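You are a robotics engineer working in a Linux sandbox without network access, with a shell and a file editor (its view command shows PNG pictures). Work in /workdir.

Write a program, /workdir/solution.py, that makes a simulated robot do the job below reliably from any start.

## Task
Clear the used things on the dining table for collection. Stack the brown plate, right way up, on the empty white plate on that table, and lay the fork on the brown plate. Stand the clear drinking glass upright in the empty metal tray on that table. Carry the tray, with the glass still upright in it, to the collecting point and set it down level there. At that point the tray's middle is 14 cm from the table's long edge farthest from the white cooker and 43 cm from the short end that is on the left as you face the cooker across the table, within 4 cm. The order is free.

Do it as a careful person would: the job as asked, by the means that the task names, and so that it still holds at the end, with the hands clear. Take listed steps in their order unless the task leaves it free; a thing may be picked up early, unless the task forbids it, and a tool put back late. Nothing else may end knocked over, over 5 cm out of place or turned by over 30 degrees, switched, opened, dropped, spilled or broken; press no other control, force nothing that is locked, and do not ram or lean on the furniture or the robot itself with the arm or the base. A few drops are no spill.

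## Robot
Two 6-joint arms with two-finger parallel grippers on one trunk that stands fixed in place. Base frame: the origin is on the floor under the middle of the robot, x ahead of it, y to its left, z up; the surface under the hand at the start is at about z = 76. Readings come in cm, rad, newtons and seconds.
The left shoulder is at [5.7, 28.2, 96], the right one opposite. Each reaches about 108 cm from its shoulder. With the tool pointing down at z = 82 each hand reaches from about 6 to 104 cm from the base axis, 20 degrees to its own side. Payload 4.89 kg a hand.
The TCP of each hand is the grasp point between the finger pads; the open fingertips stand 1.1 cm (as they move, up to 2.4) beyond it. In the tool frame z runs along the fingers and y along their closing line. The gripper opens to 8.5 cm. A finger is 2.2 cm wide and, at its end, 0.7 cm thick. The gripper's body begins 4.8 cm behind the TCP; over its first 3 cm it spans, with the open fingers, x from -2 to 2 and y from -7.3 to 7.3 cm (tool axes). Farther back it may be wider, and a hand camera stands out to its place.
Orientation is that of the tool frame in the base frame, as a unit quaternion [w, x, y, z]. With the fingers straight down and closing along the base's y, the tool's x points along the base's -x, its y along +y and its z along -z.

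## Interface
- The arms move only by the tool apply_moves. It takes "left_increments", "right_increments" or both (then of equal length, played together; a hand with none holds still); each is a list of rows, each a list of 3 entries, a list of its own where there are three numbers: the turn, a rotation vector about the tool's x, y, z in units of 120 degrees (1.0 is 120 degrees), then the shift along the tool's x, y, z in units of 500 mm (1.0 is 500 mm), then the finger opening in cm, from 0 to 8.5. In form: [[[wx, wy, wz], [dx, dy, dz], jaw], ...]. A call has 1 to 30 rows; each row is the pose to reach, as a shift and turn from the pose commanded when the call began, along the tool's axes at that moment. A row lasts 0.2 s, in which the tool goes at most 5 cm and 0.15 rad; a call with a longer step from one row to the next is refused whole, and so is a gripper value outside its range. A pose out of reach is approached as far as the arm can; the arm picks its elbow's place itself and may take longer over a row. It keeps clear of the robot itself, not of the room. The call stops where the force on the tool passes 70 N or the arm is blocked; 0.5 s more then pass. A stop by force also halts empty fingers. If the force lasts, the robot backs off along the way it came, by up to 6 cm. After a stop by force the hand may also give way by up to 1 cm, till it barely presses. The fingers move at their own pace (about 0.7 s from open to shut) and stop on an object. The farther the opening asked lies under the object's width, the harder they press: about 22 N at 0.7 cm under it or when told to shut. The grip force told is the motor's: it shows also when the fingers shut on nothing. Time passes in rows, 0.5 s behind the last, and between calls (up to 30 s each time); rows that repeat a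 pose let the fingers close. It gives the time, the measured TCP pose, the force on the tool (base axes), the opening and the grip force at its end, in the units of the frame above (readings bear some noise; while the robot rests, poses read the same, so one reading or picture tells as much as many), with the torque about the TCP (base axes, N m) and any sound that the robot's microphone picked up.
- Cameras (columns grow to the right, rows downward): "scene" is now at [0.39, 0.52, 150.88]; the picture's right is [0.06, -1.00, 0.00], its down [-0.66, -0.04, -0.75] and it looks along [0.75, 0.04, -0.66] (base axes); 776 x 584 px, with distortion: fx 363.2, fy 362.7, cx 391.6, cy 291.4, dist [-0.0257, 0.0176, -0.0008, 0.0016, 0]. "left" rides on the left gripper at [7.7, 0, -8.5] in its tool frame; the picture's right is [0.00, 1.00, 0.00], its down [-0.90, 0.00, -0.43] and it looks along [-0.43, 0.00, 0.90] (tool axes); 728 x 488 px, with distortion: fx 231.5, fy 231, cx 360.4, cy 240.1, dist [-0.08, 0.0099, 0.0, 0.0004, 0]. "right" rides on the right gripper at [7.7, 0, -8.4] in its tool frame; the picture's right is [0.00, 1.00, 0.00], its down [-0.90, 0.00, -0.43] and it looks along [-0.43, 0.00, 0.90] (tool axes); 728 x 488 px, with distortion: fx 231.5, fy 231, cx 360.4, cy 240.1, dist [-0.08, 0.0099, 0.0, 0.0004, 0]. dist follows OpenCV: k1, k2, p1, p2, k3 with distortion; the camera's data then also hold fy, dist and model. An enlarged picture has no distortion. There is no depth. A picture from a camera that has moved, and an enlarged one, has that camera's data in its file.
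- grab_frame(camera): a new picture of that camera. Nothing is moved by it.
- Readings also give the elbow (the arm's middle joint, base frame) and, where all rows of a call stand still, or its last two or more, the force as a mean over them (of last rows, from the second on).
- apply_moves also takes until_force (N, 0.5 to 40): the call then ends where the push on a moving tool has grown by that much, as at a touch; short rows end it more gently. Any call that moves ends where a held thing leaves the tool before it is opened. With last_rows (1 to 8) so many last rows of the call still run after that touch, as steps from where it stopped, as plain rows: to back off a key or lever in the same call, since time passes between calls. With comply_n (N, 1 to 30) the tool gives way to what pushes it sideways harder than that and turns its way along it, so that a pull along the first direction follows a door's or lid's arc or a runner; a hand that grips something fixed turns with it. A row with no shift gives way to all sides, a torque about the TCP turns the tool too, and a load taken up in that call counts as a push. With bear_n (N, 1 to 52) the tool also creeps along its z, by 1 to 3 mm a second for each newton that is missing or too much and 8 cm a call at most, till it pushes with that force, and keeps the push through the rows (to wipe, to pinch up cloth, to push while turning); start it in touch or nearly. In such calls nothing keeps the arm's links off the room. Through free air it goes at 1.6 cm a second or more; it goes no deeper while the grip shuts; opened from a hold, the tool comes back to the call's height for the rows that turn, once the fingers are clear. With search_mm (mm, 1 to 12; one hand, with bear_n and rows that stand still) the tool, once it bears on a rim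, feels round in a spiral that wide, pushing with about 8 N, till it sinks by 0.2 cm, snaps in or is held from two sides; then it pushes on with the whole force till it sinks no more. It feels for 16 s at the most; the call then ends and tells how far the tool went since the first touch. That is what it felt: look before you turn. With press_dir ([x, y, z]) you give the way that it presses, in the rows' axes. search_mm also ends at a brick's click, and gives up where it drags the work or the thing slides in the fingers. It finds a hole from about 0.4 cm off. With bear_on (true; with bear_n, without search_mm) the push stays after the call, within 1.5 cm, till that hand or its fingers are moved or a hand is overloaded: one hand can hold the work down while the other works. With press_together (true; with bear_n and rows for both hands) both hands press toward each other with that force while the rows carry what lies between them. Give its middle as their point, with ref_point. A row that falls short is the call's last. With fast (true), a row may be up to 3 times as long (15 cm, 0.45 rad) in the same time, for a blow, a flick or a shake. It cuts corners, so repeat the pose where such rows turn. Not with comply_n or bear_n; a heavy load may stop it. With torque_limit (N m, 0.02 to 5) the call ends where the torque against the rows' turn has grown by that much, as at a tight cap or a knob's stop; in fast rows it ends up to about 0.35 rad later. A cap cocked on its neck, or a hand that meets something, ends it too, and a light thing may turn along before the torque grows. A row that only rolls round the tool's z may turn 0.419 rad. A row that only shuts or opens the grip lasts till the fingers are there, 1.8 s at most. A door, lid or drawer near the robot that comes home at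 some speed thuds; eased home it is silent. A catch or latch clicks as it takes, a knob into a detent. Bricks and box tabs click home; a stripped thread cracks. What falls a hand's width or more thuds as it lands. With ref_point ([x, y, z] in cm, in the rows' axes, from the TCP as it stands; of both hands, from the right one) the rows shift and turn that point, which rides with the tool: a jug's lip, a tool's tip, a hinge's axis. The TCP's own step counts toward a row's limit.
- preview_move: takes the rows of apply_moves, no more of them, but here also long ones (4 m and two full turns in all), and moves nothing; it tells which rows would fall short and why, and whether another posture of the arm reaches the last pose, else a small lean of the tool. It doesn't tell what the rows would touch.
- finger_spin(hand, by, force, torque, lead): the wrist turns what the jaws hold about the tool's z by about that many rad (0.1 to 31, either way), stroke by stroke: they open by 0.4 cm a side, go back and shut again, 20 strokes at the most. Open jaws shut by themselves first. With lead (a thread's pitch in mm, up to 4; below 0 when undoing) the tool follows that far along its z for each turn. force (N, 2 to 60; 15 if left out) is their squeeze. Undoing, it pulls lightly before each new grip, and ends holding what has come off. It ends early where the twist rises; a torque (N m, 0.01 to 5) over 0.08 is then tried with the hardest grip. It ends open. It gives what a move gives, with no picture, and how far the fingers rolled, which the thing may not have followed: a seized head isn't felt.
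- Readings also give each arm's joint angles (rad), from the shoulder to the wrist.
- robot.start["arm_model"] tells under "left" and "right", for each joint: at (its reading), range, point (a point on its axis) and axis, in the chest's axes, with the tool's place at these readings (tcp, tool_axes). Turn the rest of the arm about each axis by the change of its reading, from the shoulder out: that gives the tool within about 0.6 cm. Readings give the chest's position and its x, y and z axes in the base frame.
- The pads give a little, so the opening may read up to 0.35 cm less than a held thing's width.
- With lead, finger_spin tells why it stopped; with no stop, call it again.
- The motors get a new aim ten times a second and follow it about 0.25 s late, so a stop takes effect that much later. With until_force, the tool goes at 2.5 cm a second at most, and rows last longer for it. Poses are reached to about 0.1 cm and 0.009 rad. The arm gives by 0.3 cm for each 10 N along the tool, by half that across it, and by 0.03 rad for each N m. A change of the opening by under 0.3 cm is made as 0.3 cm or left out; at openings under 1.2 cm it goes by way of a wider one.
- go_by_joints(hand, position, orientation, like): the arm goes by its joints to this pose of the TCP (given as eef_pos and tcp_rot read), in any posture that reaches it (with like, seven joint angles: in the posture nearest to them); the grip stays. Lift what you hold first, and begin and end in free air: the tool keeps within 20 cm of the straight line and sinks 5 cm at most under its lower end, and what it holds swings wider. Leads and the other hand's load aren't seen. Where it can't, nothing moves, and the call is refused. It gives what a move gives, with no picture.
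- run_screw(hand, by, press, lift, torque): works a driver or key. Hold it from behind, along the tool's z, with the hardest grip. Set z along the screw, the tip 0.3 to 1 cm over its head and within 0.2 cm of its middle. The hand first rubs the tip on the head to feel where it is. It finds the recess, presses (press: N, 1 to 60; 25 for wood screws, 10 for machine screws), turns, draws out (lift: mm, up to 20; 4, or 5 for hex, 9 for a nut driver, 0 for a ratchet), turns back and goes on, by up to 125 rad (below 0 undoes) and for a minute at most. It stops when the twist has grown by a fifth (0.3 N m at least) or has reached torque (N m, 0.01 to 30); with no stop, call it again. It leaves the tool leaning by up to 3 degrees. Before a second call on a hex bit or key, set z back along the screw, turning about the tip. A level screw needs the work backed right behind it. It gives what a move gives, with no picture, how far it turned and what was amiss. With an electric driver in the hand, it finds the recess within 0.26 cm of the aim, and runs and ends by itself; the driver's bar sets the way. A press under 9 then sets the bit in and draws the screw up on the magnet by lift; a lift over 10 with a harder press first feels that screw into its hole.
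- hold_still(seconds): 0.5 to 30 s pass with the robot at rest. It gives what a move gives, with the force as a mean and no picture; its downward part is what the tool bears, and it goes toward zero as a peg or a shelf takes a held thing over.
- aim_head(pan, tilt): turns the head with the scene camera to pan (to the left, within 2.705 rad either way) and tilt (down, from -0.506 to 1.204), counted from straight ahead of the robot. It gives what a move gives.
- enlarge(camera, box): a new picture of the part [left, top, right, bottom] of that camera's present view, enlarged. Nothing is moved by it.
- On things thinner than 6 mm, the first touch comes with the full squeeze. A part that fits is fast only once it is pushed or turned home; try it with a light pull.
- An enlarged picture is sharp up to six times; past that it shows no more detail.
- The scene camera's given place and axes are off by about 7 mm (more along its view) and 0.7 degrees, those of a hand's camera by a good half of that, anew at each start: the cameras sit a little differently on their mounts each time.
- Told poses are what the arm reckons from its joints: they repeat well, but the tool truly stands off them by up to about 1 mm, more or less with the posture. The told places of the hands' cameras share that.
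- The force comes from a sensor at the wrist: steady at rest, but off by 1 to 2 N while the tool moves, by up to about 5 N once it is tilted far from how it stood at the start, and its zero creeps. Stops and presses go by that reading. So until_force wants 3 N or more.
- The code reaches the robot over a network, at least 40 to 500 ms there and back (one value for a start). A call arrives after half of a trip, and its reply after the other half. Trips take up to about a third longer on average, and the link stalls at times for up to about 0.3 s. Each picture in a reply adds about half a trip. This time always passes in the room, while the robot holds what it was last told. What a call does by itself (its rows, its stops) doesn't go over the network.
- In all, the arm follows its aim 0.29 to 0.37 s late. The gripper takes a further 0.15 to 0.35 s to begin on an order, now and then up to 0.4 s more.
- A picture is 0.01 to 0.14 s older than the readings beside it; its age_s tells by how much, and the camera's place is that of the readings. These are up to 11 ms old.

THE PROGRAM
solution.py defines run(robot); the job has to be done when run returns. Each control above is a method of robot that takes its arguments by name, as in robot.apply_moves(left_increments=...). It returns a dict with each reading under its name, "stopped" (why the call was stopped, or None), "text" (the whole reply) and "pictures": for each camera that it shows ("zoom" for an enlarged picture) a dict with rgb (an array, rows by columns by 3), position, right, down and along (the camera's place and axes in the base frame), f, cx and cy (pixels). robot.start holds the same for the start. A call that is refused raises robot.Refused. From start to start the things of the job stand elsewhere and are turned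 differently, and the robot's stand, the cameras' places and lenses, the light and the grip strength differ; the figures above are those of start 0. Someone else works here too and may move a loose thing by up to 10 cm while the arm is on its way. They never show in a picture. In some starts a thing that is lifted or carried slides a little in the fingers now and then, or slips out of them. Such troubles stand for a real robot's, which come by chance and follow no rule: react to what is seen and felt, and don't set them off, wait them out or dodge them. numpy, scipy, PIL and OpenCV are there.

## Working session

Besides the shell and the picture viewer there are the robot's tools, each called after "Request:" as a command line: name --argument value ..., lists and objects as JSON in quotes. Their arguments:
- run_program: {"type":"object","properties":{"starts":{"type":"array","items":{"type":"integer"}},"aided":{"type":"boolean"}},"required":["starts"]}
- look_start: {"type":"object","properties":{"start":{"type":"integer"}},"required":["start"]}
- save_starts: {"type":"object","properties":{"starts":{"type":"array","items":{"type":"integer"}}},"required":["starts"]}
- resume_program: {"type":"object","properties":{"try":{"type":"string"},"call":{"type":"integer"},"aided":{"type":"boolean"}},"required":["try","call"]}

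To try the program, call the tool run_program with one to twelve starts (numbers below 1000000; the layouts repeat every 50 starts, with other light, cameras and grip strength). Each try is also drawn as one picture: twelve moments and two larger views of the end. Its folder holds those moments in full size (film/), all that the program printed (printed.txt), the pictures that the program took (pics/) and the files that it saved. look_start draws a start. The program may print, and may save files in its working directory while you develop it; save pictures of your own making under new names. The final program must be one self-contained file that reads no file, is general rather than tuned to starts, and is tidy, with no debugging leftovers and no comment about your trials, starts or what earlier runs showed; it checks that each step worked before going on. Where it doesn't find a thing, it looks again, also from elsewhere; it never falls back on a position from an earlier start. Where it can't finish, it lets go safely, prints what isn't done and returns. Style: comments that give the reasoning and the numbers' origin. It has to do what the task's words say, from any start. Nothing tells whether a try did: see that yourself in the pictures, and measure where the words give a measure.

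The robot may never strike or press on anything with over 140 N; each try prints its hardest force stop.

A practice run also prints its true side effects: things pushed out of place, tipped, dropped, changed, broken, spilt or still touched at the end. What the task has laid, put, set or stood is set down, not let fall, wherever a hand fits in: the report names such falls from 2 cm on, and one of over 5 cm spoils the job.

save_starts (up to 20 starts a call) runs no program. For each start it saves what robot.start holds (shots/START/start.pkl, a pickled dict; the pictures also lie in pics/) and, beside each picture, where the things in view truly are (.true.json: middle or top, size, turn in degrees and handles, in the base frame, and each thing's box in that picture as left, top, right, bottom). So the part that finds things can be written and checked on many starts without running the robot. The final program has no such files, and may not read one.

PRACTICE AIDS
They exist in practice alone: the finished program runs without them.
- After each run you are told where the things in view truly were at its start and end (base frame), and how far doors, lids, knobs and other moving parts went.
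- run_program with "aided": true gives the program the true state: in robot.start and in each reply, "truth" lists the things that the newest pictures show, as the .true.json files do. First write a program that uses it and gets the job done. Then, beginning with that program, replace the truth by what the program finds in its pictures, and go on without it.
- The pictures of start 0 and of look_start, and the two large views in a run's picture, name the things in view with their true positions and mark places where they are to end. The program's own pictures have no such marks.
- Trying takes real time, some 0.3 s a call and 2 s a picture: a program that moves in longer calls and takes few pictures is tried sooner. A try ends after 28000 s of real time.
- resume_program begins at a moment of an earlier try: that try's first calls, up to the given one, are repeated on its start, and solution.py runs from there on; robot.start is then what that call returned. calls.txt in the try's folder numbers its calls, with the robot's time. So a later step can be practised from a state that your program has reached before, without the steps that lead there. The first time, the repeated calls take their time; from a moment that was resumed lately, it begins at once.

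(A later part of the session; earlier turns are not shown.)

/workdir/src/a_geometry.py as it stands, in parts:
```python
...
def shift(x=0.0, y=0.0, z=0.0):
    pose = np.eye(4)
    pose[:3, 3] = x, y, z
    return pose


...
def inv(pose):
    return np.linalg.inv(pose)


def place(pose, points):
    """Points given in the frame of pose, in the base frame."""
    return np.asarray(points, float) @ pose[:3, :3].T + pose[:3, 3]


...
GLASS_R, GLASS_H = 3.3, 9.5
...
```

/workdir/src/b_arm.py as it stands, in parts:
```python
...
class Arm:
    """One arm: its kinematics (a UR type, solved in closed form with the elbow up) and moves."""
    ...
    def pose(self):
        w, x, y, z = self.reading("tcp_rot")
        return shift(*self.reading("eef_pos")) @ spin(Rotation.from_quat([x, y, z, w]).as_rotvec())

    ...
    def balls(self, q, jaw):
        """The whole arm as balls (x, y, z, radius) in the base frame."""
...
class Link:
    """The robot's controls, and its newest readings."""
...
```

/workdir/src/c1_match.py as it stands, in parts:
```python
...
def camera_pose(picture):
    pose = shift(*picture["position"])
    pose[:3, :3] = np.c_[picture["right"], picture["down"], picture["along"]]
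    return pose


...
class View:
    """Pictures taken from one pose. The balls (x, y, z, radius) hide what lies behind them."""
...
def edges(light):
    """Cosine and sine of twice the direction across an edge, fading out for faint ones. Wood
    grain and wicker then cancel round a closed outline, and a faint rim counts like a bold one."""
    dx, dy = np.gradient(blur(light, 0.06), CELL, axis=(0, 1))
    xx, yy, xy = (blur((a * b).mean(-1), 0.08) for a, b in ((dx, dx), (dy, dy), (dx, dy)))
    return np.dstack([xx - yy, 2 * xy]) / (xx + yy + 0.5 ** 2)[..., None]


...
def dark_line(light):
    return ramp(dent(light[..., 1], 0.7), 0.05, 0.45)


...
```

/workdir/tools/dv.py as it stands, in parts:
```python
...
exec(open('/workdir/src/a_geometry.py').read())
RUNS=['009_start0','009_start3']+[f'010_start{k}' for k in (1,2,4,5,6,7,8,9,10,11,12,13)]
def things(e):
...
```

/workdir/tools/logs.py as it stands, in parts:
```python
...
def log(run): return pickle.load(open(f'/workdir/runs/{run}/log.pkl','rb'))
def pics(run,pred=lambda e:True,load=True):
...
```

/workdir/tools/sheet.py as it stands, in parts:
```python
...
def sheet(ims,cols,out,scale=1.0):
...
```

```bash
cd /workdir && cat dev/logger.py && cat tools/rv.py && cat tools/n.sh tools/ed.py dev/xhead.py dev/g1.py; ls; ls runs | tail -40; nproc
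```

```text
import pickle, time
_N=[0]
def _p(*a): print(f'[{_N[0]}]',*a,file=open('notes.txt','a'))
_LOG=[]; _TAG=[None]; _TRUTH={}
_call=Link.call
def _truth(T):
    out={}; pl=[t for t in T if t['name']=='plate']
    for t in T:
        k={'fork':'fork','glass':'glass','baking tin':'tray','green napkin':'napkin','dinner place':'place'}.get(t['name'])
        if k: out[k]=t
    if len(pl)==2: out['brown'],out['white']=pl
    elif pl:
        w=_TRUTH.get('white'); out['white' if w is not None and pl[0]['foot_top_z'][0]<76.2 and np.hypot(*(np.array(pl[0]['centre'][:2])-w['centre'][:2]))<3 else 'brown']=pl[0]
    _TRUTH.update(out)
def _err(name,pose):
    if pose is None: return 'None'
    s=f'({pose[0,3]:.1f},{pose[1,3]:.1f},{pose[2,3]:.1f}'+(f' y{yaw_of(pose):.0f})' if name in('fork','tray','napkin','corner') else ')')
    t=_TRUTH.get(name)
    if t is not None and 'centre' in t:
        d=pose[:2,3]-t['centre'][:2]; s+=f'e{np.hypot(*d):.1f}'+('!!' if np.hypot(*d)>0.8 else '')
    return s
def _logged(self,control,**kw):
    _N[0]+=1
    try: r=_call(self,control,**kw)
    except Exception as x:
        _p('  REFUSED',control,str(x)[:200]); raise
    e={k:v for k,v in r.items() if k not in('pictures',)}
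    e['n']=_N[0]; e['control']=control; e['kw']={k:(v if 'increments' not in k else len(v)) for k,v in kw.items()}
    e['cams']={c:{k:v for k,v in p.items() if k!='rgb'} for c,p in r.get('pictures',{}).items()}
    e['tag']=_TAG[0]
    e['state']={k:v for k,v in self.state.items() if k not in('pictures','truth','text','arm_model')}
    if 'truth' in r and e['cams']: _truth(r['truth'])
    _LOG.append(e); pickle.dump(_LOG,open('log.pkl','wb'))
    if r.get('stopped') and 'as much as was asked' not in r['stopped']: _p('  STOP',r['stopped'][:110])
    if r.get('sound') or r.get('sounds'): _p('  SOUND',r.get('sound'),r.get('sounds'))
    return r
Link.call=_logged
_SC=[]; _SNAP=[]
_find=find
def find(name,*a,**k):
    r=_find(name,*a,**k); _SC.append((name,r[0])); return r
def _scores(name=None):
    s=' '.join(f'{n[:2]}{v:.2f}' for n,v in _SC); _SC.clear(); return s
def _wrap(cls,name,after):
    f=getattr(cls,name)
    def g(self,*a,**k):
        old=_TAG[0]; _TAG[0]=name+(':'+a[0] if a and isinstance(a[0],str) else ''); t=time.process_time()
        r=f(self,*a,**k); _TAG[0]=old
        after(self,r,time.process_time()-t,*a); return r
    setattr(cls,name,g)
def _w(world): return ' '.join(f'{n}{_err(n,world.get(n))}' for n in(*THINGS,'napkin'))
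def _snap(job): _SNAP.append(dict(n=_N[0],world=dict(job.world),error=job.eyes.error,attempts=dict(job.attempts))); pickle.dump(_SNAP,open('snap.pkl','wb'))
_wrap(Eyes,'calibrate',lambda s,r,t,*a:_p('calibrate',f'{t:.0f}s',_scores()))
_wrap(Eyes,'corner',lambda s,r,t,*a:_p('corner',_err('corner',r),_scores()))
_wrap(Eyes,'survey',lambda s,r,t,w:_p('SURVEY',f'{t:.0f}s',_w(w),'|',_scores()))
_wrap(Eyes,'search',lambda s,r,t,h,w:_p(' SEARCH',h,_w(w),'|',_scores()))
_wrap(Eyes,'close',lambda s,r,t,n,w,*a:_p('  close',n,_err(n,r),'' if r is None else f'moved {moved(n,r,w[n]):.1f}',_scores()))
_wrap(Eyes,'held_plate',lambda s,r,t,x:_p('  held',_err('brown',r),'exp',_err('brown',x),'true z',_TRUTH.get('brown',{}).get('foot_top_z'),_scores()))
def _plan(s,r,t,kind,name,*a):
    if not r: return _p(' plan',kind,name,'none',f'{t:.0f}s')
    z=(s.world[name]@r.grip)[:3,2]; _snap(s)
    _p('PLAN',kind,name,r.arm.side,f'lean {np.degrees(np.arccos(-z[2])):.0f} to ({r.goal[0,3]:.1f},{r.goal[1,3]:.1f}) turn {yaw_of(inv(s.world[name])@r.goal):.0f} {t:.0f}s')
_wrap(Job,'plan',_plan)
def _f(a): return f'gap {a.gap:.2f} F {np.round(a.reading("force"),1).tolist()}'
_wrap(Job,'approach',lambda s,r,t,p:r or _p('  approach FAILED'))
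_wrap(Job,'take',lambda s,r,t,p:_p('  take',r or 'FAILED',_f(p.arm),f'short {np.linalg.norm((p.arm.pose-s.world[p.name]@p.grip)[:3,3]):.2f}'))
_wrap(Job,'carry',lambda s,r,t,p,way,*a:_p('  carry',r or 'FAILED',_f(p.arm),way and f'h{max(q[2,3] for q in way)-76:.1f}'))
_wrap(Job,'set_down',lambda s,r,t,p:_p('  set_down',r or 'FAILED',_f(p.arm),f'dz {p.arm.pose[2,3]-p.release[2,3]:.2f}'))
_wrap(Job,'pull',lambda s,r,t,p:_p('  pulled',_f(p.arm),f'to go {apart(p.arm.pose,p.goal@p.hold):.1f}'))
_wrap(Job,'slide',lambda s,r,t,p:_p('  slid'))
_wrap(Job,'travel',lambda s,r,t,*a:r or _p('  travel FAILED'))
_wrap(Job,'let_go',lambda *a:None)
"""Replay of logged views with the current source."""
import sys,glob,pickle,time; sys.path.insert(0,'/workdir/tools')
from logs import *; from sheet import sheet
exec(''.join(open(f'/workdir/src/{n}.py').read() for n in('a_geometry','b_arm','c1_match','c2_eyes','d_plan','e_job')))
class _R: pass
def link_at(run,e):
    r=_R(); r.start=pickle.load(open(f"/workdir/shots/{int(run.split('start')[1])%50}/start.pkl",'rb')); L=Link(r); A=[Arm(L,'left'),Arm(L,'right')]; L.state.update(e['state']); return L,A
def snaps(run): return pickle.load(open(f'/workdir/runs/{run}/snap.pkl','rb'))
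def things(e):
    T=e['truth']; out={}; pl=[t for t in T if t['name']=='plate']
    for t in T:
        k={'fork':'fork','glass':'glass','baking tin':'tray','dinner place':'place','green napkin':'napkin'}.get(t['name'])
        if k: out[k]=t
    if len(pl)==2: out['brown'],out['white']=pl
    return out
def pose_of(t):
    if 'own_corners' in t:
        c=np.array(t['own_corners']); d=c[3]+c[2]-c[0]-c[1]; return level(*t['centre'][:2],76,np.degrees(np.arctan2(d[1],d[0])))
    return level(*t['centre'][:2],t['foot_top_z'][0],t['yaw'])
def view_of(run,ps,error=None):
    e=ps[0]['e']; cam=e['kw']['camera']; error=error or snaps(run)[0]['error']
    for p in ps:
        if 'rgb' not in p: p['rgb']=cv2.imread(p['file'])[...,::-1].copy()
    A=link_at(run,e)[1]
    return View(ps,camera_pose(ps[0])@error[cam],np.vstack([a.balls(a.joints,a.gap) for a in A]))
def surveys(run):
    ps=pics(run,lambda e:e['tag']=='survey' and e['control']=='enlarge',load=False)
    return [ps[i:i+3] for i in range(0,len(ps),3)]
def tagged(run,tag): return pics(run,lambda e:e['tag']==tag,load=False)
def runs(pat): return sorted(r.split('/')[-1] for r in glob.glob(f'/workdir/runs/{pat}') if glob.glob(r+'/snap.pkl'))
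def topimg(view,c,half,z,px=0.05):
    light,free=view.top(plane(c,(half,half),z,px)); im=np.clip(np.exp(light)-12,0,255).astype(np.uint8)[::-1,::-1,::-1].copy(); im[~free[::-1,::-1]]//=2; return im
#!/bin/bash
# compact notes
sed -e 's/ | .*//' -e 's/,76\.0//g' -e 's/ F \[/ F[/' /workdir/runs/$1/notes.txt | grep -v calibrate
A,B,C1,C2,D,E=[f'/workdir/src/{n}.py' for n in('a_geometry','b_arm','c1_match','c2_eyes','d_plan','e_job')]
def sub(path,old,new):
    s=open(path).read(); assert s.count(old)==1,(path,old,s.count(old)); open(path,'w').write(s.replace(old,new))
def between(path,start,end,new):
    s=open(path).read(); assert s.count(start)==1,(path,start,s.count(start)); i=s.index(start); j=s.index(end,i) if end else len(s); open(path,'w').write(s[:i]+new+s[j:])


import pickle
def resume(robot,run,n):
    link=Link(robot)
    L=pickle.load(open(f'/workdir/runs/{run}/log.pkl','rb'))
    s0=pickle.load(open(f"/workdir/shots/{int(run.split('start')[1])%50}/start.pkl",'rb'))
    st=dict(s0); st.update(L[n-1]['state']); st.update(robot.start); link.state=st
    arms=[Arm(link,'left'),Arm(link,'right')]
    for a in arms: a.jaw=0.0 if a.gap<8 and a.reading('grasp_force')>5 else a.gap
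    return link,arms
def nap(link,tag,arms,box=(330,200,640,432)):
    r=link.call('enlarge',camera='scene',box=list(box)); cv2.imwrite(f'x_{tag}.png',r['pictures']['zoom']['rgb'][...,::-1])
    T={t['name']:t for t in r['truth']}
    n=T.get('green napkin',{}); tr=T.get('baking tin',{}); g=T.get('glass',{})
    rel=None
    if n and 'tray' in getattr(link,'x',{}): rel=np.round((inv(link.x['tray']())@np.r_[n['own_corners'][3],1])[:3],1)
    print(tag,'rel',rel,'nap',n.get('centre'),n.get('own_corners',[0]*4)[3],'tray',tr.get('centre'),tr.get('tilt'),'glass',g.get('tilt'),'FL',arms[0].reading('force'),'FR',arms[1].reading('force'))
_f=Arm.follow
def _follow(self,corners,*a,**k):
    r=_f(self,corners,*a,**k)
    d=np.linalg.norm(self.pose[:3,3]-corners[-1][:3,3])
    if d>3 and r: print('MISS',self.side,round(d,1),self.joints,self.link.state['text'][-260:].replace('\n',' | '))
    return r
Arm.follow=_follow
def run(robot):
    link,arms=resume(robot,'031_start205',209); L,R=arms
    near=R.pose; tcp=near@shift(z=5.5); g=level(61.6,8.2,76)
    tcp=shift(z=1.9-DEPTH)@tcp
    R.follow([tcp@shift(z=-4),tcp],step=0.5,until_force=6); print('short',np.round((R.pose-tcp)[:3,3],2))
    R.set_jaw(0.0); print('gap',R.gap,R.reading('force'))
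    hold=inv(g)@R.pose
    def see(tag):
        r=link.call('grab_frame',camera='right'); t=[t for t in r['truth'] if t['name']=='glass'][0]
        c=place(R.pose@inv(hold),(0,0,4.7)); print(tag,round(link.state['clock'],1),np.round(t['centre']-c,1),'h',round(t['foot_top_z'][1]-t['foot_top_z'][0],1),R.gap,(link.state['stopped'] or '')[:40])
    up=shift(z=H)@R.pose
    R.follow([up],step=1.2); see('up')
    for k in range(N):
        ok=R.follow([shift(0,22*((k+1)%2))@up],step=2.2); see(k)
        if not R.holding: break
DEPTH=3.5; H=7; N=8
__pycache__
build.sh
dev
pics
runs
shots
solution.py
src
start0
tools
view
024_start11
025_start11
026_start11
027_start114
027_start115
028_start116
028_start117
028_start118
028_start119
028_start120
028_start121
028_start122
028_start123
028_start124
028_start125
028_start126
028_start127
029_start119
029_start123
029_start125
029_start128
029_start129
029_start130
029_start4
029_start8
030_start0
030_start11
031_start201
031_start202
031_start203
031_start204
031_start205
031_start206
031_start207
031_start208
031_start209
031_start210
031_start212
031_start213
032_start205
2
```

```bash
cd /workdir && cat tools/logs.py tools/sheet.py && python3 - <<'E'
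import sys; sys.path.insert(0,'tools')
from rv import *
L=log('031_start205')
from collections import Counter
print(Counter((e['control'],tuple(e['cams'])) for e in L))
for e in L[195:250]: print(e['n'],e['control'],e['tag'],e['kw'],list(e['cams']),round(e['state']['clock'],1),e['state']['right_finger_gap'])
E
ls runs/031_start205/pics | sed -n 1,30p; ls runs/031_start205/pics | wc -l; du -sh runs
```

```text
import pickle,cv2,numpy as np,glob,os
def log(run): return pickle.load(open(f'/workdir/runs/{run}/log.pkl','rb'))
def pics(run,pred=lambda e:True,load=True):
    files=sorted(f for f in glob.glob(f'/workdir/runs/{run}/pics/*.png') if not os.path.basename(f).startswith('000_'))
    out=[];k=0
    for e in log(run):
        for c,cam in e['cams'].items():
            f=files[k];k+=1
            assert f.endswith(c+'.png'),(f,c)
            if pred(e):
                d=dict(cam); d['file']=f
                if load: d['rgb']=cv2.imread(f)[...,::-1].copy()
                d['cam']=c; d['e']=e; out.append(d)
    return out
def label(p):
    i=p['rgb'][...,::-1].copy(); cv2.putText(i,f"{p['e']['n']} {p['e']['tag']}",(5,28),0,0.9,(0,255,255),2); return i
import sys,cv2,numpy as np
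def sheet(ims,cols,out,scale=1.0):
    ims=[cv2.resize(i,None,fx=scale,fy=scale,interpolation=cv2.INTER_AREA) if scale!=1 else i for i in ims]
    h=max(i.shape[0] for i in ims); w=max(i.shape[1] for i in ims)
    rows=(len(ims)+cols-1)//cols
    S=np.zeros((rows*h,cols*w,3),np.uint8)
    for k,i in enumerate(ims):
        S[k//cols*h:k//cols*h+i.shape[0],k%cols*w:k%cols*w+i.shape[1]]=i
    cv2.imwrite(out,S)
Counter({('apply_moves', ()): 173, ('enlarge', ('zoom',)): 56, ('grab_frame', ('scene',)): 12, ('grab_frame', ('left',)): 7, ('grab_frame', ('right',)): 6, ('aim_head', ()): 1})
196 apply_moves pull {'left_increments': 13, 'until_force': 4} [] 499.4 0.0
197 apply_moves pull {'right_increments': 5} [] 501.1 0.0
198 apply_moves travel {'right_increments': 10} [] 503.8 8.48
199 apply_moves let_go {'left_increments': 5} [] 506.9 8.48
200 apply_moves let_go {'left_increments': 9} [] 509.4 8.48
201 apply_moves None {'left_increments': 5} [] 511.1 8.48
202 apply_moves travel {'left_increments': 16} [] 515.1 8.48
203 grab_frame survey {'camera': 'scene'} ['scene'] 515.1 8.48
204 enlarge survey {'camera': 'scene', 'box': [126, 224, 338, 370]} ['zoom'] 515.1 8.48
205 enlarge survey {'camera': 'scene', 'box': [300, 224, 482, 370]} ['zoom'] 515.1 8.48
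206 enlarge survey {'camera': 'scene', 'box': [444, 224, 655, 370]} ['zoom'] 515.1 8.48
207 apply_moves travel {'right_increments': 15} [] 533.0 8.48
208 apply_moves approach {'right_increments': 17, 'until_force': 8} [] 537.1 8.48
209 enlarge close:glass {'camera': 'right', 'box': [147, 71, 526, 353]} ['zoom'] 537.1 8.48
210 apply_moves take {'right_increments': 14, 'until_force': 6} [] 541.0 8.48
211 apply_moves take {'right_increments': 5} [] 543.1 6.49
212 apply_moves None {'right_increments': 4} [] 544.7 6.49
213 apply_moves carry {'right_increments': 9} [] 547.2 6.55
214 enlarge close:tray {'camera': 'scene', 'box': [349, 214, 534, 327]} ['zoom'] 547.2 6.55
215 apply_moves carry {'right_increments': 12} [] 551.0 6.49
216 enlarge close:tray {'camera': 'scene', 'box': [349, 214, 534, 327]} ['zoom'] 551.0 6.49
217 apply_moves set_down {'right_increments': 6, 'until_force': 4} [] 553.8 6.49
218 apply_moves set_down {'right_increments': 11, 'until_force': 4} [] 555.1 6.49
219 apply_moves let_go {'right_increments': 5} [] 557.2 8.53
220 apply_moves let_go {'right_increments': 9} [] 559.7 8.53
221 apply_moves None {'right_increments': 5} [] 561.4 8.53
222 apply_moves travel {'right_increments': 12} [] 564.6 8.53
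223 grab_frame survey {'camera': 'scene'} ['scene'] 564.6 8.53
224 enlarge survey {'camera': 'scene', 'box': [126, 224, 338, 370]} ['zoom'] 564.6 8.53
225 enlarge survey {'camera': 'scene', 'box': [300, 224, 482, 370]} ['zoom'] 564.6 8.53
226 enlarge survey {'camera': 'scene', 'box': [444, 224, 655, 370]} ['zoom'] 564.6 8.53
227 apply_moves travel {'right_increments': 13} [] 580.3 8.53
228 apply_moves approach {'right_increments': 17, 'until_force': 8} [] 584.4 8.53
229 enlarge close:glass {'camera': 'right', 'box': [153, 101, 564, 345]} ['zoom'] 584.4 8.53
230 apply_moves take {'right_increments': 13, 'until_force': 6} [] 588.1 8.53
231 apply_moves take {'right_increments': 5} [] 590.5 6.55
232 apply_moves None {'right_increments': 7} [] 592.6 6.55
233 apply_moves carry {'right_increments': 5} [] 594.5 4.56
234 apply_moves carry {'right_increments': 4} [] 596.3 0.0
235 apply_moves let_go {'right_increments': 9} [] 598.8 0.0
236 apply_moves None {'right_increments': 5} [] 600.5 0.0
237 apply_moves travel {'right_increments': 13} [] 603.9 8.53
238 grab_frame survey {'camera': 'scene'} ['scene'] 603.9 8.53
239 enlarge survey {'camera': 'scene', 'box': [126, 224, 338, 370]} ['zoom'] 603.9 8.53
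240 enlarge survey {'camera': 'scene', 'box': [300, 224, 482, 370]} ['zoom'] 603.9 8.53
241 enlarge survey {'camera': 'scene', 'box': [444, 224, 655, 370]} ['zoom'] 603.9 8.53
242 apply_moves None {'left_increments': 15} [] 618.7 8.53
243 grab_frame search:left {'camera': 'left'} ['left'] 618.7 8.53
244 apply_moves None {'left_increments': 15} [] 622.8 8.53
245 grab_frame search:left {'camera': 'left'} ['left'] 622.8 8.53
246 apply_moves None {'left_increments': 15} [] 626.9 8.53
247 grab_frame search:left {'camera': 'left'} ['left'] 626.9 8.53
248 apply_moves None {'left_increments': 15} [] 631.0 8.53
249 apply_moves None {'right_increments': 15} [] 634.7 8.53
250 grab_frame search:right {'camera': 'right'} ['right'] 634.7 8.53
000_left.json
000_left.png
000_right.json
000_right.png
000_scene.json
000_scene.png
006_left.json
006_left.png
009_left.json
009_left.png
012_left.json
012_left.png
016_right.json
016_right.png
018_right.json
018_right.png
021_right.json
021_right.png
023_scene.json
023_scene.png
024_zoom.json
024_zoom.png
025_zoom.json
025_zoom.png
026_zoom.json
026_zoom.png
029_zoom.json
029_zoom.png
031_scene.json
031_scene.png
168
1.9G	runs
```

```bash
cd /workdir && cat runs/032_start205/printed.txt | head -30; python3 - <<'E'
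import sys; sys.path.insert(0,'tools')
from rv import *
import json
fs=sorted(glob.glob('runs/032_start205/pics/*right.png'))
print(fs)
print(open(fs[1].replace('.png','.json')).read())
E
ls runs/032_start205 runs/032_start205/pics
```

```text
short [-0.06  0.02  0.01]
gap 6.76 [-2.2, -1.9, 3.5]
up 545.8 [ 0.5  1.1 -6.7] h 9.5 5.71 
0 549.3 [  0.5 -20.9  -7. ] h 9.5 0.0 
['runs/032_start205/pics/250_right.png', 'runs/032_start205/pics/252_right.png']
{"position": [59.32, 21.05, 95.32], "right": [-0.9634, 0.2681, 0.0005], "down": [0.2031, 0.7285, 0.6542], "along": [0.1751, 0.6304, -0.7563], "f": 231.5, "cx": 360.4, "cy": 240.1, "fy": 231.0, "dist": [-0.08, 0.0099, 0.0, 0.0004, 0], "model": "radial", "age_s": 0.023}
runs/032_start205:
calls.txt
film
film.png
pics
printed.txt
solution.py

runs/032_start205/pics:
246_zoom.json
246_zoom.png
250_right.json
250_right.png
252_right.json
252_right.png
```

```bash
cd /workdir && python3 - <<'E'
import sys,os; sys.path.insert(0,'tools')
from rv import *
for r in sorted(glob.glob('runs/*/log.pkl')):
    run=r.split('/')[1]
    try: L=log(run)
    except Exception as x: continue
    for e in L:
        st=e.get('state',e)
        for c in e.get('cams',{}):
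            cam=e.get('kw',{}).get('camera')
            if cam in('left','right') and 6.1<st.get(cam+'_finger_gap',0)<7:
                print(run,e['n'],e['control'],cam,st[cam+'_finger_gap'],'truth' in e)
E
```

```text
009_start0 23 grab_frame right 6.55 True
009_start0 26 grab_frame right 6.55 True
009_start0 29 grab_frame right 6.55 True
009_start3 18 grab_frame right 6.72 True
009_start3 21 grab_frame right 6.72 True
009_start3 24 grab_frame right 6.69 True
010_start1 18 grab_frame right 6.69 True
010_start1 21 grab_frame right 6.69 True
010_start1 24 grab_frame right 6.69 True
010_start10 18 grab_frame right 6.6 True
010_start10 21 grab_frame right 6.6 True
010_start10 24 grab_frame right 6.6 True
010_start11 18 grab_frame left 6.69 True
010_start11 21 grab_frame left 6.69 True
010_start11 24 grab_frame left 6.69 True
010_start12 18 grab_frame right 6.77 True
010_start12 21 grab_frame right 6.77 True
010_start12 24 grab_frame right 6.77 True
010_start13 23 grab_frame right 6.75 True
010_start13 26 grab_frame right 6.75 True
010_start13 29 grab_frame right 6.75 True
010_start2 18 grab_frame right 6.57 True
010_start2 21 grab_frame right 6.57 True
010_start2 24 grab_frame right 6.57 True
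010_start4 18 grab_frame left 6.73 True
010_start4 21 grab_frame left 6.73 True
010_start4 24 grab_frame left 6.73 True
010_start5 18 grab_frame right 6.6 True
010_start5 21 grab_frame right 6.6 True
010_start5 24 grab_frame right 6.6 True
010_start6 18 grab_frame right 6.52 True
010_start6 21 grab_frame right 6.52 True
010_start6 24 grab_frame right 6.52 True
010_start7 18 grab_frame right 6.62 True
010_start7 21 grab_frame right 6.62 True
010_start7 24 grab_frame right 6.52 True
010_start8 18 grab_frame right 6.76 True
010_start8 21 grab_frame right 6.76 True
010_start8 24 grab_frame right 6.76 True
010_start9 18 grab_frame right 6.76 True
010_start9 21 grab_frame right 6.76 True
010_start9 24 grab_frame right 6.76 True
```

```bash
cd /workdir && cat > /tmp/t1.py <<'E'
import sys,os; sys.path.insert(0,'/workdir/tools')
from rv import *
ims=[]
for run in ['009_start0','009_start3']+[f'010_start{k}' for k in (1,2,4,5,6,7,8,9,10,11,12,13)]:
    ps=pics(run,lambda e:e.get('kw',{}).get('camera') in('left','right') and e['control']=='grab_frame' and 6.1<e.get('state',e).get(e['kw']['camera']+'_finger_gap',0)<7)
    for p in ps:
        e=p['e']; side=e['kw']['camera']
        r=type('R',(),{})(); r.start=pickle.load(open(f"/workdir/shots/{int(run.split('start')[1])%50}/start.pkl",'rb')); L=Link(r); arm=Arm(L,side); L.state.update(e.get('state',e))
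        t=[t for t in e['truth'] if t['name']=='glass'][0]
        g=shift(*t['centre'][:2],t['foot_top_z'][0])
        view=View([p],camera_pose(p),arm.balls(arm.joints,arm.gap))
        to=place(inv(g),view.pose[:3,3])
        ang=np.arctan2(to[1],to[0])+np.arange(-3.5,3.55,CELL)/3.2
        zs=GLASS_H+np.arange(2,-4.05,-CELL)
        pts=place(g,np.stack(np.broadcast_arrays(3.2*np.cos(ang)[None],3.2*np.sin(ang)[None],zs[:,None]),-1))
        light,free=view.top(pts)
        prof=(dark_line(light)*0.6+0.6*edges(light)[...,0])
        pr=(prof*free).sum(1)/np.maximum(free.sum(1),1)
        k=np.argmax(pr); 
        pr2=pr.copy(); pr2[max(k-6,0):k+7]=-1
        lean=np.degrees(np.arccos(-arm.pose[2,2]))
        print(run,e['n'],f'lean {lean:.0f} free {free.mean():.2f} dz {zs[k]-GLASS_H:.1f} sc {pr[k]:.2f} second {pr2.max():.2f} at {zs[np.argmax(pr2)]-GLASS_H:.1f}')
        im=np.clip(np.exp(light)-12,0,255).astype(np.uint8)[:,:,::-1].copy(); im[~free]//=2
        ims.append(cv2.resize(im,None,fx=3,fy=3))
sheet(ims,7,'/workdir/view/a.png')
E
python3 /tmp/t1.py
```

```text
009_start0 23 lean 15 free 0.76 dz 0.3 sc 0.82 second 0.53 at -0.8
009_start0 26 lean 14 free 0.76 dz 0.4 sc 0.86 second 0.37 at 2.0
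009_start0 29 lean 16 free 0.77 dz 0.3 sc 1.05 second 0.58 at 1.2
009_start3 18 lean 15 free 0.80 dz -0.0 sc 0.74 second 0.30 at 1.5
009_start3 21 lean 15 free 0.79 dz -0.1 sc 0.81 second 0.28 at 2.0
009_start3 24 lean 15 free 0.81 dz 0.2 sc 0.77 second 0.39 at 1.4
010_start1 18 lean 15 free 0.78 dz -0.5 sc 0.88 second 0.42 at 0.8
010_start1 21 lean 15 free 0.78 dz -0.5 sc 0.83 second 0.24 at 2.0
010_start1 24 lean 15 free 0.79 dz -0.4 sc 1.15 second 0.47 at 0.3
010_start2 18 lean 15 free 0.76 dz -0.0 sc 0.73 second 0.45 at 1.1
010_start2 21 lean 15 free 0.77 dz -0.0 sc 0.74 second 0.33 at 1.6
010_start2 24 lean 15 free 0.77 dz -0.0 sc 1.07 second 0.43 at 1.1
010_start4 18 lean 30 free 0.73 dz 0.9 sc 0.76 second 0.67 at -0.4
010_start4 21 lean 30 free 0.72 dz -0.3 sc 0.55 second 0.54 at 1.7
010_start4 24 lean 30 free 0.73 dz 1.1 sc 0.70 second 0.52 at -0.4
010_start5 18 lean 15 free 0.77 dz -0.4 sc 0.79 second 0.63 at 0.9
010_start5 21 lean 15 free 0.77 dz -0.4 sc 1.03 second 0.25 at 0.7
010_start5 24 lean 15 free 0.76 dz -0.4 sc 0.94 second 0.45 at 0.8
010_start6 18 lean 15 free 0.76 dz 0.4 sc 0.79 second 0.49 at 2.0
010_start6 21 lean 15 free 0.75 dz 0.3 sc 0.54 second 0.42 at 1.8
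010_start6 24 lean 15 free 0.76 dz 0.1 sc 0.68 second 0.33 at 1.5
010_start7 18 lean 15 free 0.77 dz -0.1 sc 1.00 second 0.51 at -1.0
010_start7 21 lean 15 free 0.76 dz -0.2 sc 0.81 second 0.40 at 1.7
010_start7 24 lean 15 free 0.74 dz -0.2 sc 1.14 second 0.45 at 0.5
010_start8 18 lean 15 free 0.78 dz -0.5 sc 0.98 second 0.45 at 2.0
010_start8 21 lean 15 free 0.78 dz -0.5 sc 0.90 second 0.27 at 1.2
010_start8 24 lean 15 free 0.78 dz -0.4 sc 0.88 second 0.42 at 1.6
010_start9 18 lean 15 free 0.79 dz 0.1 sc 0.56 second 0.55 at 2.0
010_start9 21 lean 15 free 0.80 dz 0.1 sc 0.50 second 0.26 at 0.8
010_start9 24 lean 15 free 0.81 dz 0.1 sc 0.72 second 0.36 at 1.7
010_start10 18 lean 15 free 0.78 dz -0.3 sc 0.79 second 0.44 at 1.1
010_start10 21 lean 15 free 0.77 dz -0.4 sc 0.79 second 0.32 at 2.0
010_start10 24 lean 15 free 0.78 dz -0.2 sc 1.10 second 0.63 at 2.0
010_start11 18 lean 15 free 0.78 dz -0.1 sc 0.71 second 0.42 at 1.9
010_start11 21 lean 15 free 0.78 dz -0.2 sc 0.64 second 0.33 at 1.7
010_start11 24 lean 15 free 0.78 dz -0.1 sc 0.68 second 0.39 at 1.8
010_start12 18 lean 15 free 0.80 dz -0.3 sc 1.08 second 0.39 at 1.4
010_start12 21 lean 15 free 0.80 dz -0.3 sc 0.96 second 0.48 at 1.1
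010_start12 24 lean 15 free 0.80 dz -0.5 sc 1.01 second 0.63 at 2.0
010_start13 23 lean 15 free 0.79 dz -0.0 sc 0.83 second 0.36 at 1.9
010_start13 26 lean 15 free 0.80 dz -0.0 sc 0.77 second 0.30 at 2.0
010_start13 29 lean 15 free 0.81 dz -0.0 sc 1.12 second 0.42 at 0.7
```

View /workdir/view/a.png

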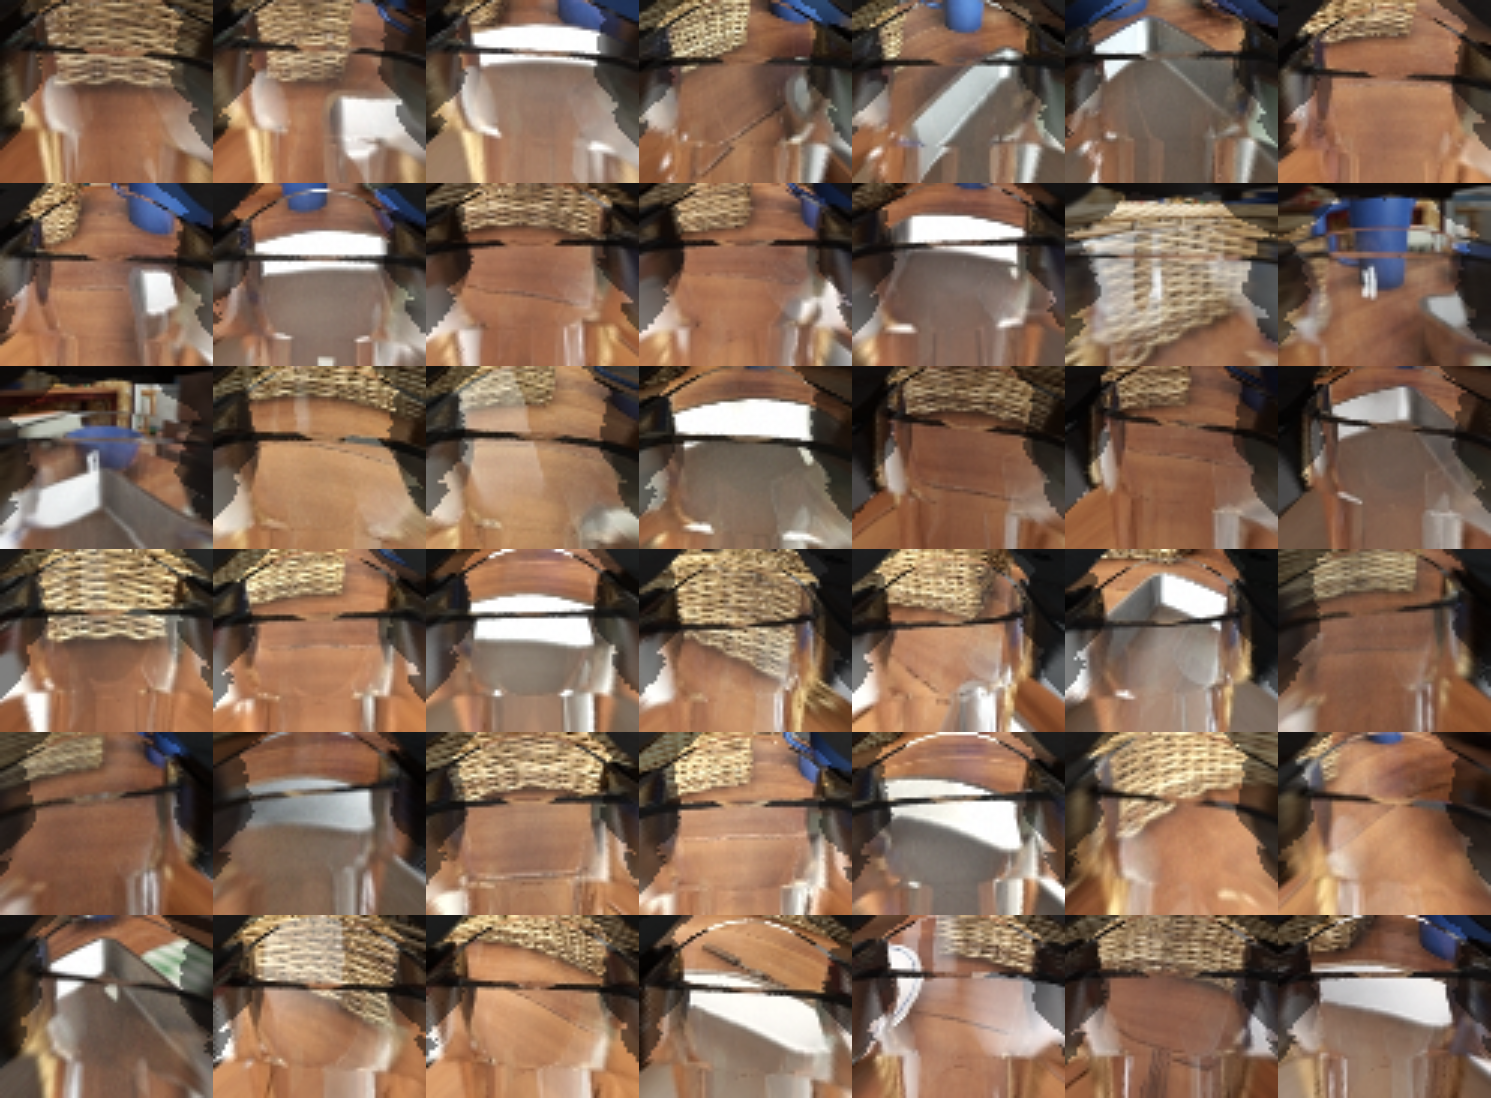

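```bash
cd /workdir && for n in brown tray napkin white glass fork; do echo "== $n"; cat runs/03[01]*/notes.txt | grep "close $n" | sed -e 's/.*)e/e/' | awk '{printf "%s/%s  ",$1,$3}'; echo; done
```

```text
== brown
e0.1/0.0  e0.8/0.7  e0.9!!/0.9  e0.2/0.0  e0.2/0.2  e0.6/0.7  e0.1/0.0  e0.8!!/0.5  e1.2!!/0.8  e0.3/0.0  [58]/brown  e0.6/0.9  e0.1/0.0  e1.0!!/0.7  e0.4/0.2  e0.2/0.0  [131]/brown  e0.9!!/0.3  e0.0/0.0  e1.2!!/1.3  e1.2!!/0.0  e1.1!!/0.2  e0.1/0.1  e0.9!!/0.9  e1.0!!/1.1  e1.0!!/0.1  e0.9!!/0.2  e0.3/0.0  [87]/brown  e0.9!!/0.7  e0.2/0.0  e0.4/0.2  e0.5/0.4  e0.1/0.0  e0.9!!/1.1  e0.1/1.1  e0.9!!/1.0  e0.9!!/1.1  e1.1!!/0.2  e1.0!!/0.1  e0.1/0.0  [78]/brown  e0.6/0.6  e0.1/0.0  e0.2/0.1  [58]/brown  e1.1!!/1.1  e1.2!!/0.0  e1.2!!/0.0  
== tray
e0.1/0.4  e0.1/0.4  e0.0/0.3  e0.4/0.0  e0.3/0.0  e0.3/0.1  e0.3/0.1  e0.3/0.1  e0.4/0.0  e0.5/0.2  e0.4/0.1  e0.4/0.2  e0.4/0.3  e0.2/0.1  e0.4/0.1  e0.1/0.1  e0.1/0.1  e0.0/0.1  e0.1/0.1  e0.0/0.1  e0.1/0.1  e0.1/0.0  e0.1/0.1  e0.1/0.1  e0.7/0.1  e0.5/0.1  e0.6/0.4  e0.6/0.3  e0.6/0.4  e0.3/0.1  e0.3/0.2  e0.1/0.2  e0.2/0.0  e0.4/0.0  [89]/tray  e0.2/0.3  e0.1/0.1  e1.1!!/1.4  e0.3/0.0  e0.3/0.0  e0.2/0.1  e0.3/0.0  e0.3/0.3  [216]/tray  e0.1/0.0  e0.0/0.1  e0.2/0.2  e0.2/0.0  e0.1/0.1  e0.2/0.1  e0.3/0.0  e0.3/0.1  e0.2/0.1  e0.1/0.1  e0.2/0.3  e0.2/0.1  e0.2/0.1  e0.1/0.2  e0.2/0.1  e0.2/0.0  e0.1/0.1  e0.2/0.1  e0.3/0.8  e0.4/0.1  e0.2/0.2  e0.3/0.2  e0.3/0.1  e0.4/0.1  e0.3/0.1  e0.4/0.3  e0.1/0.3  
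== napkin
e0.6/0.2  e0.2/0.1  e0.5/0.5  e0.5/1.1  e0.6/0.8  e0.4/0.1  e0.6/0.1  e0.7/0.0  e0.4/0.2  e0.5/0.1  e0.6/0.1  e0.3/0.2  
== white
e0.1/0.1  e0.3/0.3  e0.5/0.3  e0.3/0.2  e0.5/0.0  e0.6/0.1  e0.7/0.4  e0.2/0.5  e0.3/0.1  e0.5/0.2  e0.1/0.1  e0.4/0.3  e0.1/0.1  e0.2/0.2  e0.2/0.1  e0.4/0.3  e0.4/0.1  e0.5/0.2  e0.3/0.0  e0.5/0.1  e0.3/0.2  e0.3/0.3  e0.3/0.2  e0.2/0.3  e1.1!!/0.7  e0.2/0.3  e0.0/0.1  e0.5/0.4  
== glass
e0.1/0.3  e0.7/0.6  e0.1/0.3  e0.0/0.1  e0.0/0.2  e0.3/0.2  e0.2/0.2  e0.2/0.2  e0.2/0.3  [74]/glass  [84]/glass  e0.4/0.4  e0.0/0.1  e0.0/0.1  e0.0/0.2  e0.1/5.2  e0.1/0.2  e0.1/0.0  e0.2/0.1  e0.2/0.1  e0.1/0.1  e0.1/0.4  e0.1/0.2  
== fork
e0.1/0.2  e0.3/0.3  e0.2/0.4  e0.2/0.2  e0.5/1.0  e0.4/0.5  e0.5/0.4  e0.4/0.9  e0.3/0.3  e0.3/1.8  e0.3/1.7  e0.1/0.1  e0.1/0.2  e0.2/0.2  e11.0!!/12.7  e11.8!!/13.4  e1.1!!/1.9  e0.6/19.2  e0.6/19.2  e9.8!!/11.6  e8.2!!/10.0  e0.2/19.1  e0.2/0.5  e0.2/0.2  e0.1/0.4  
```

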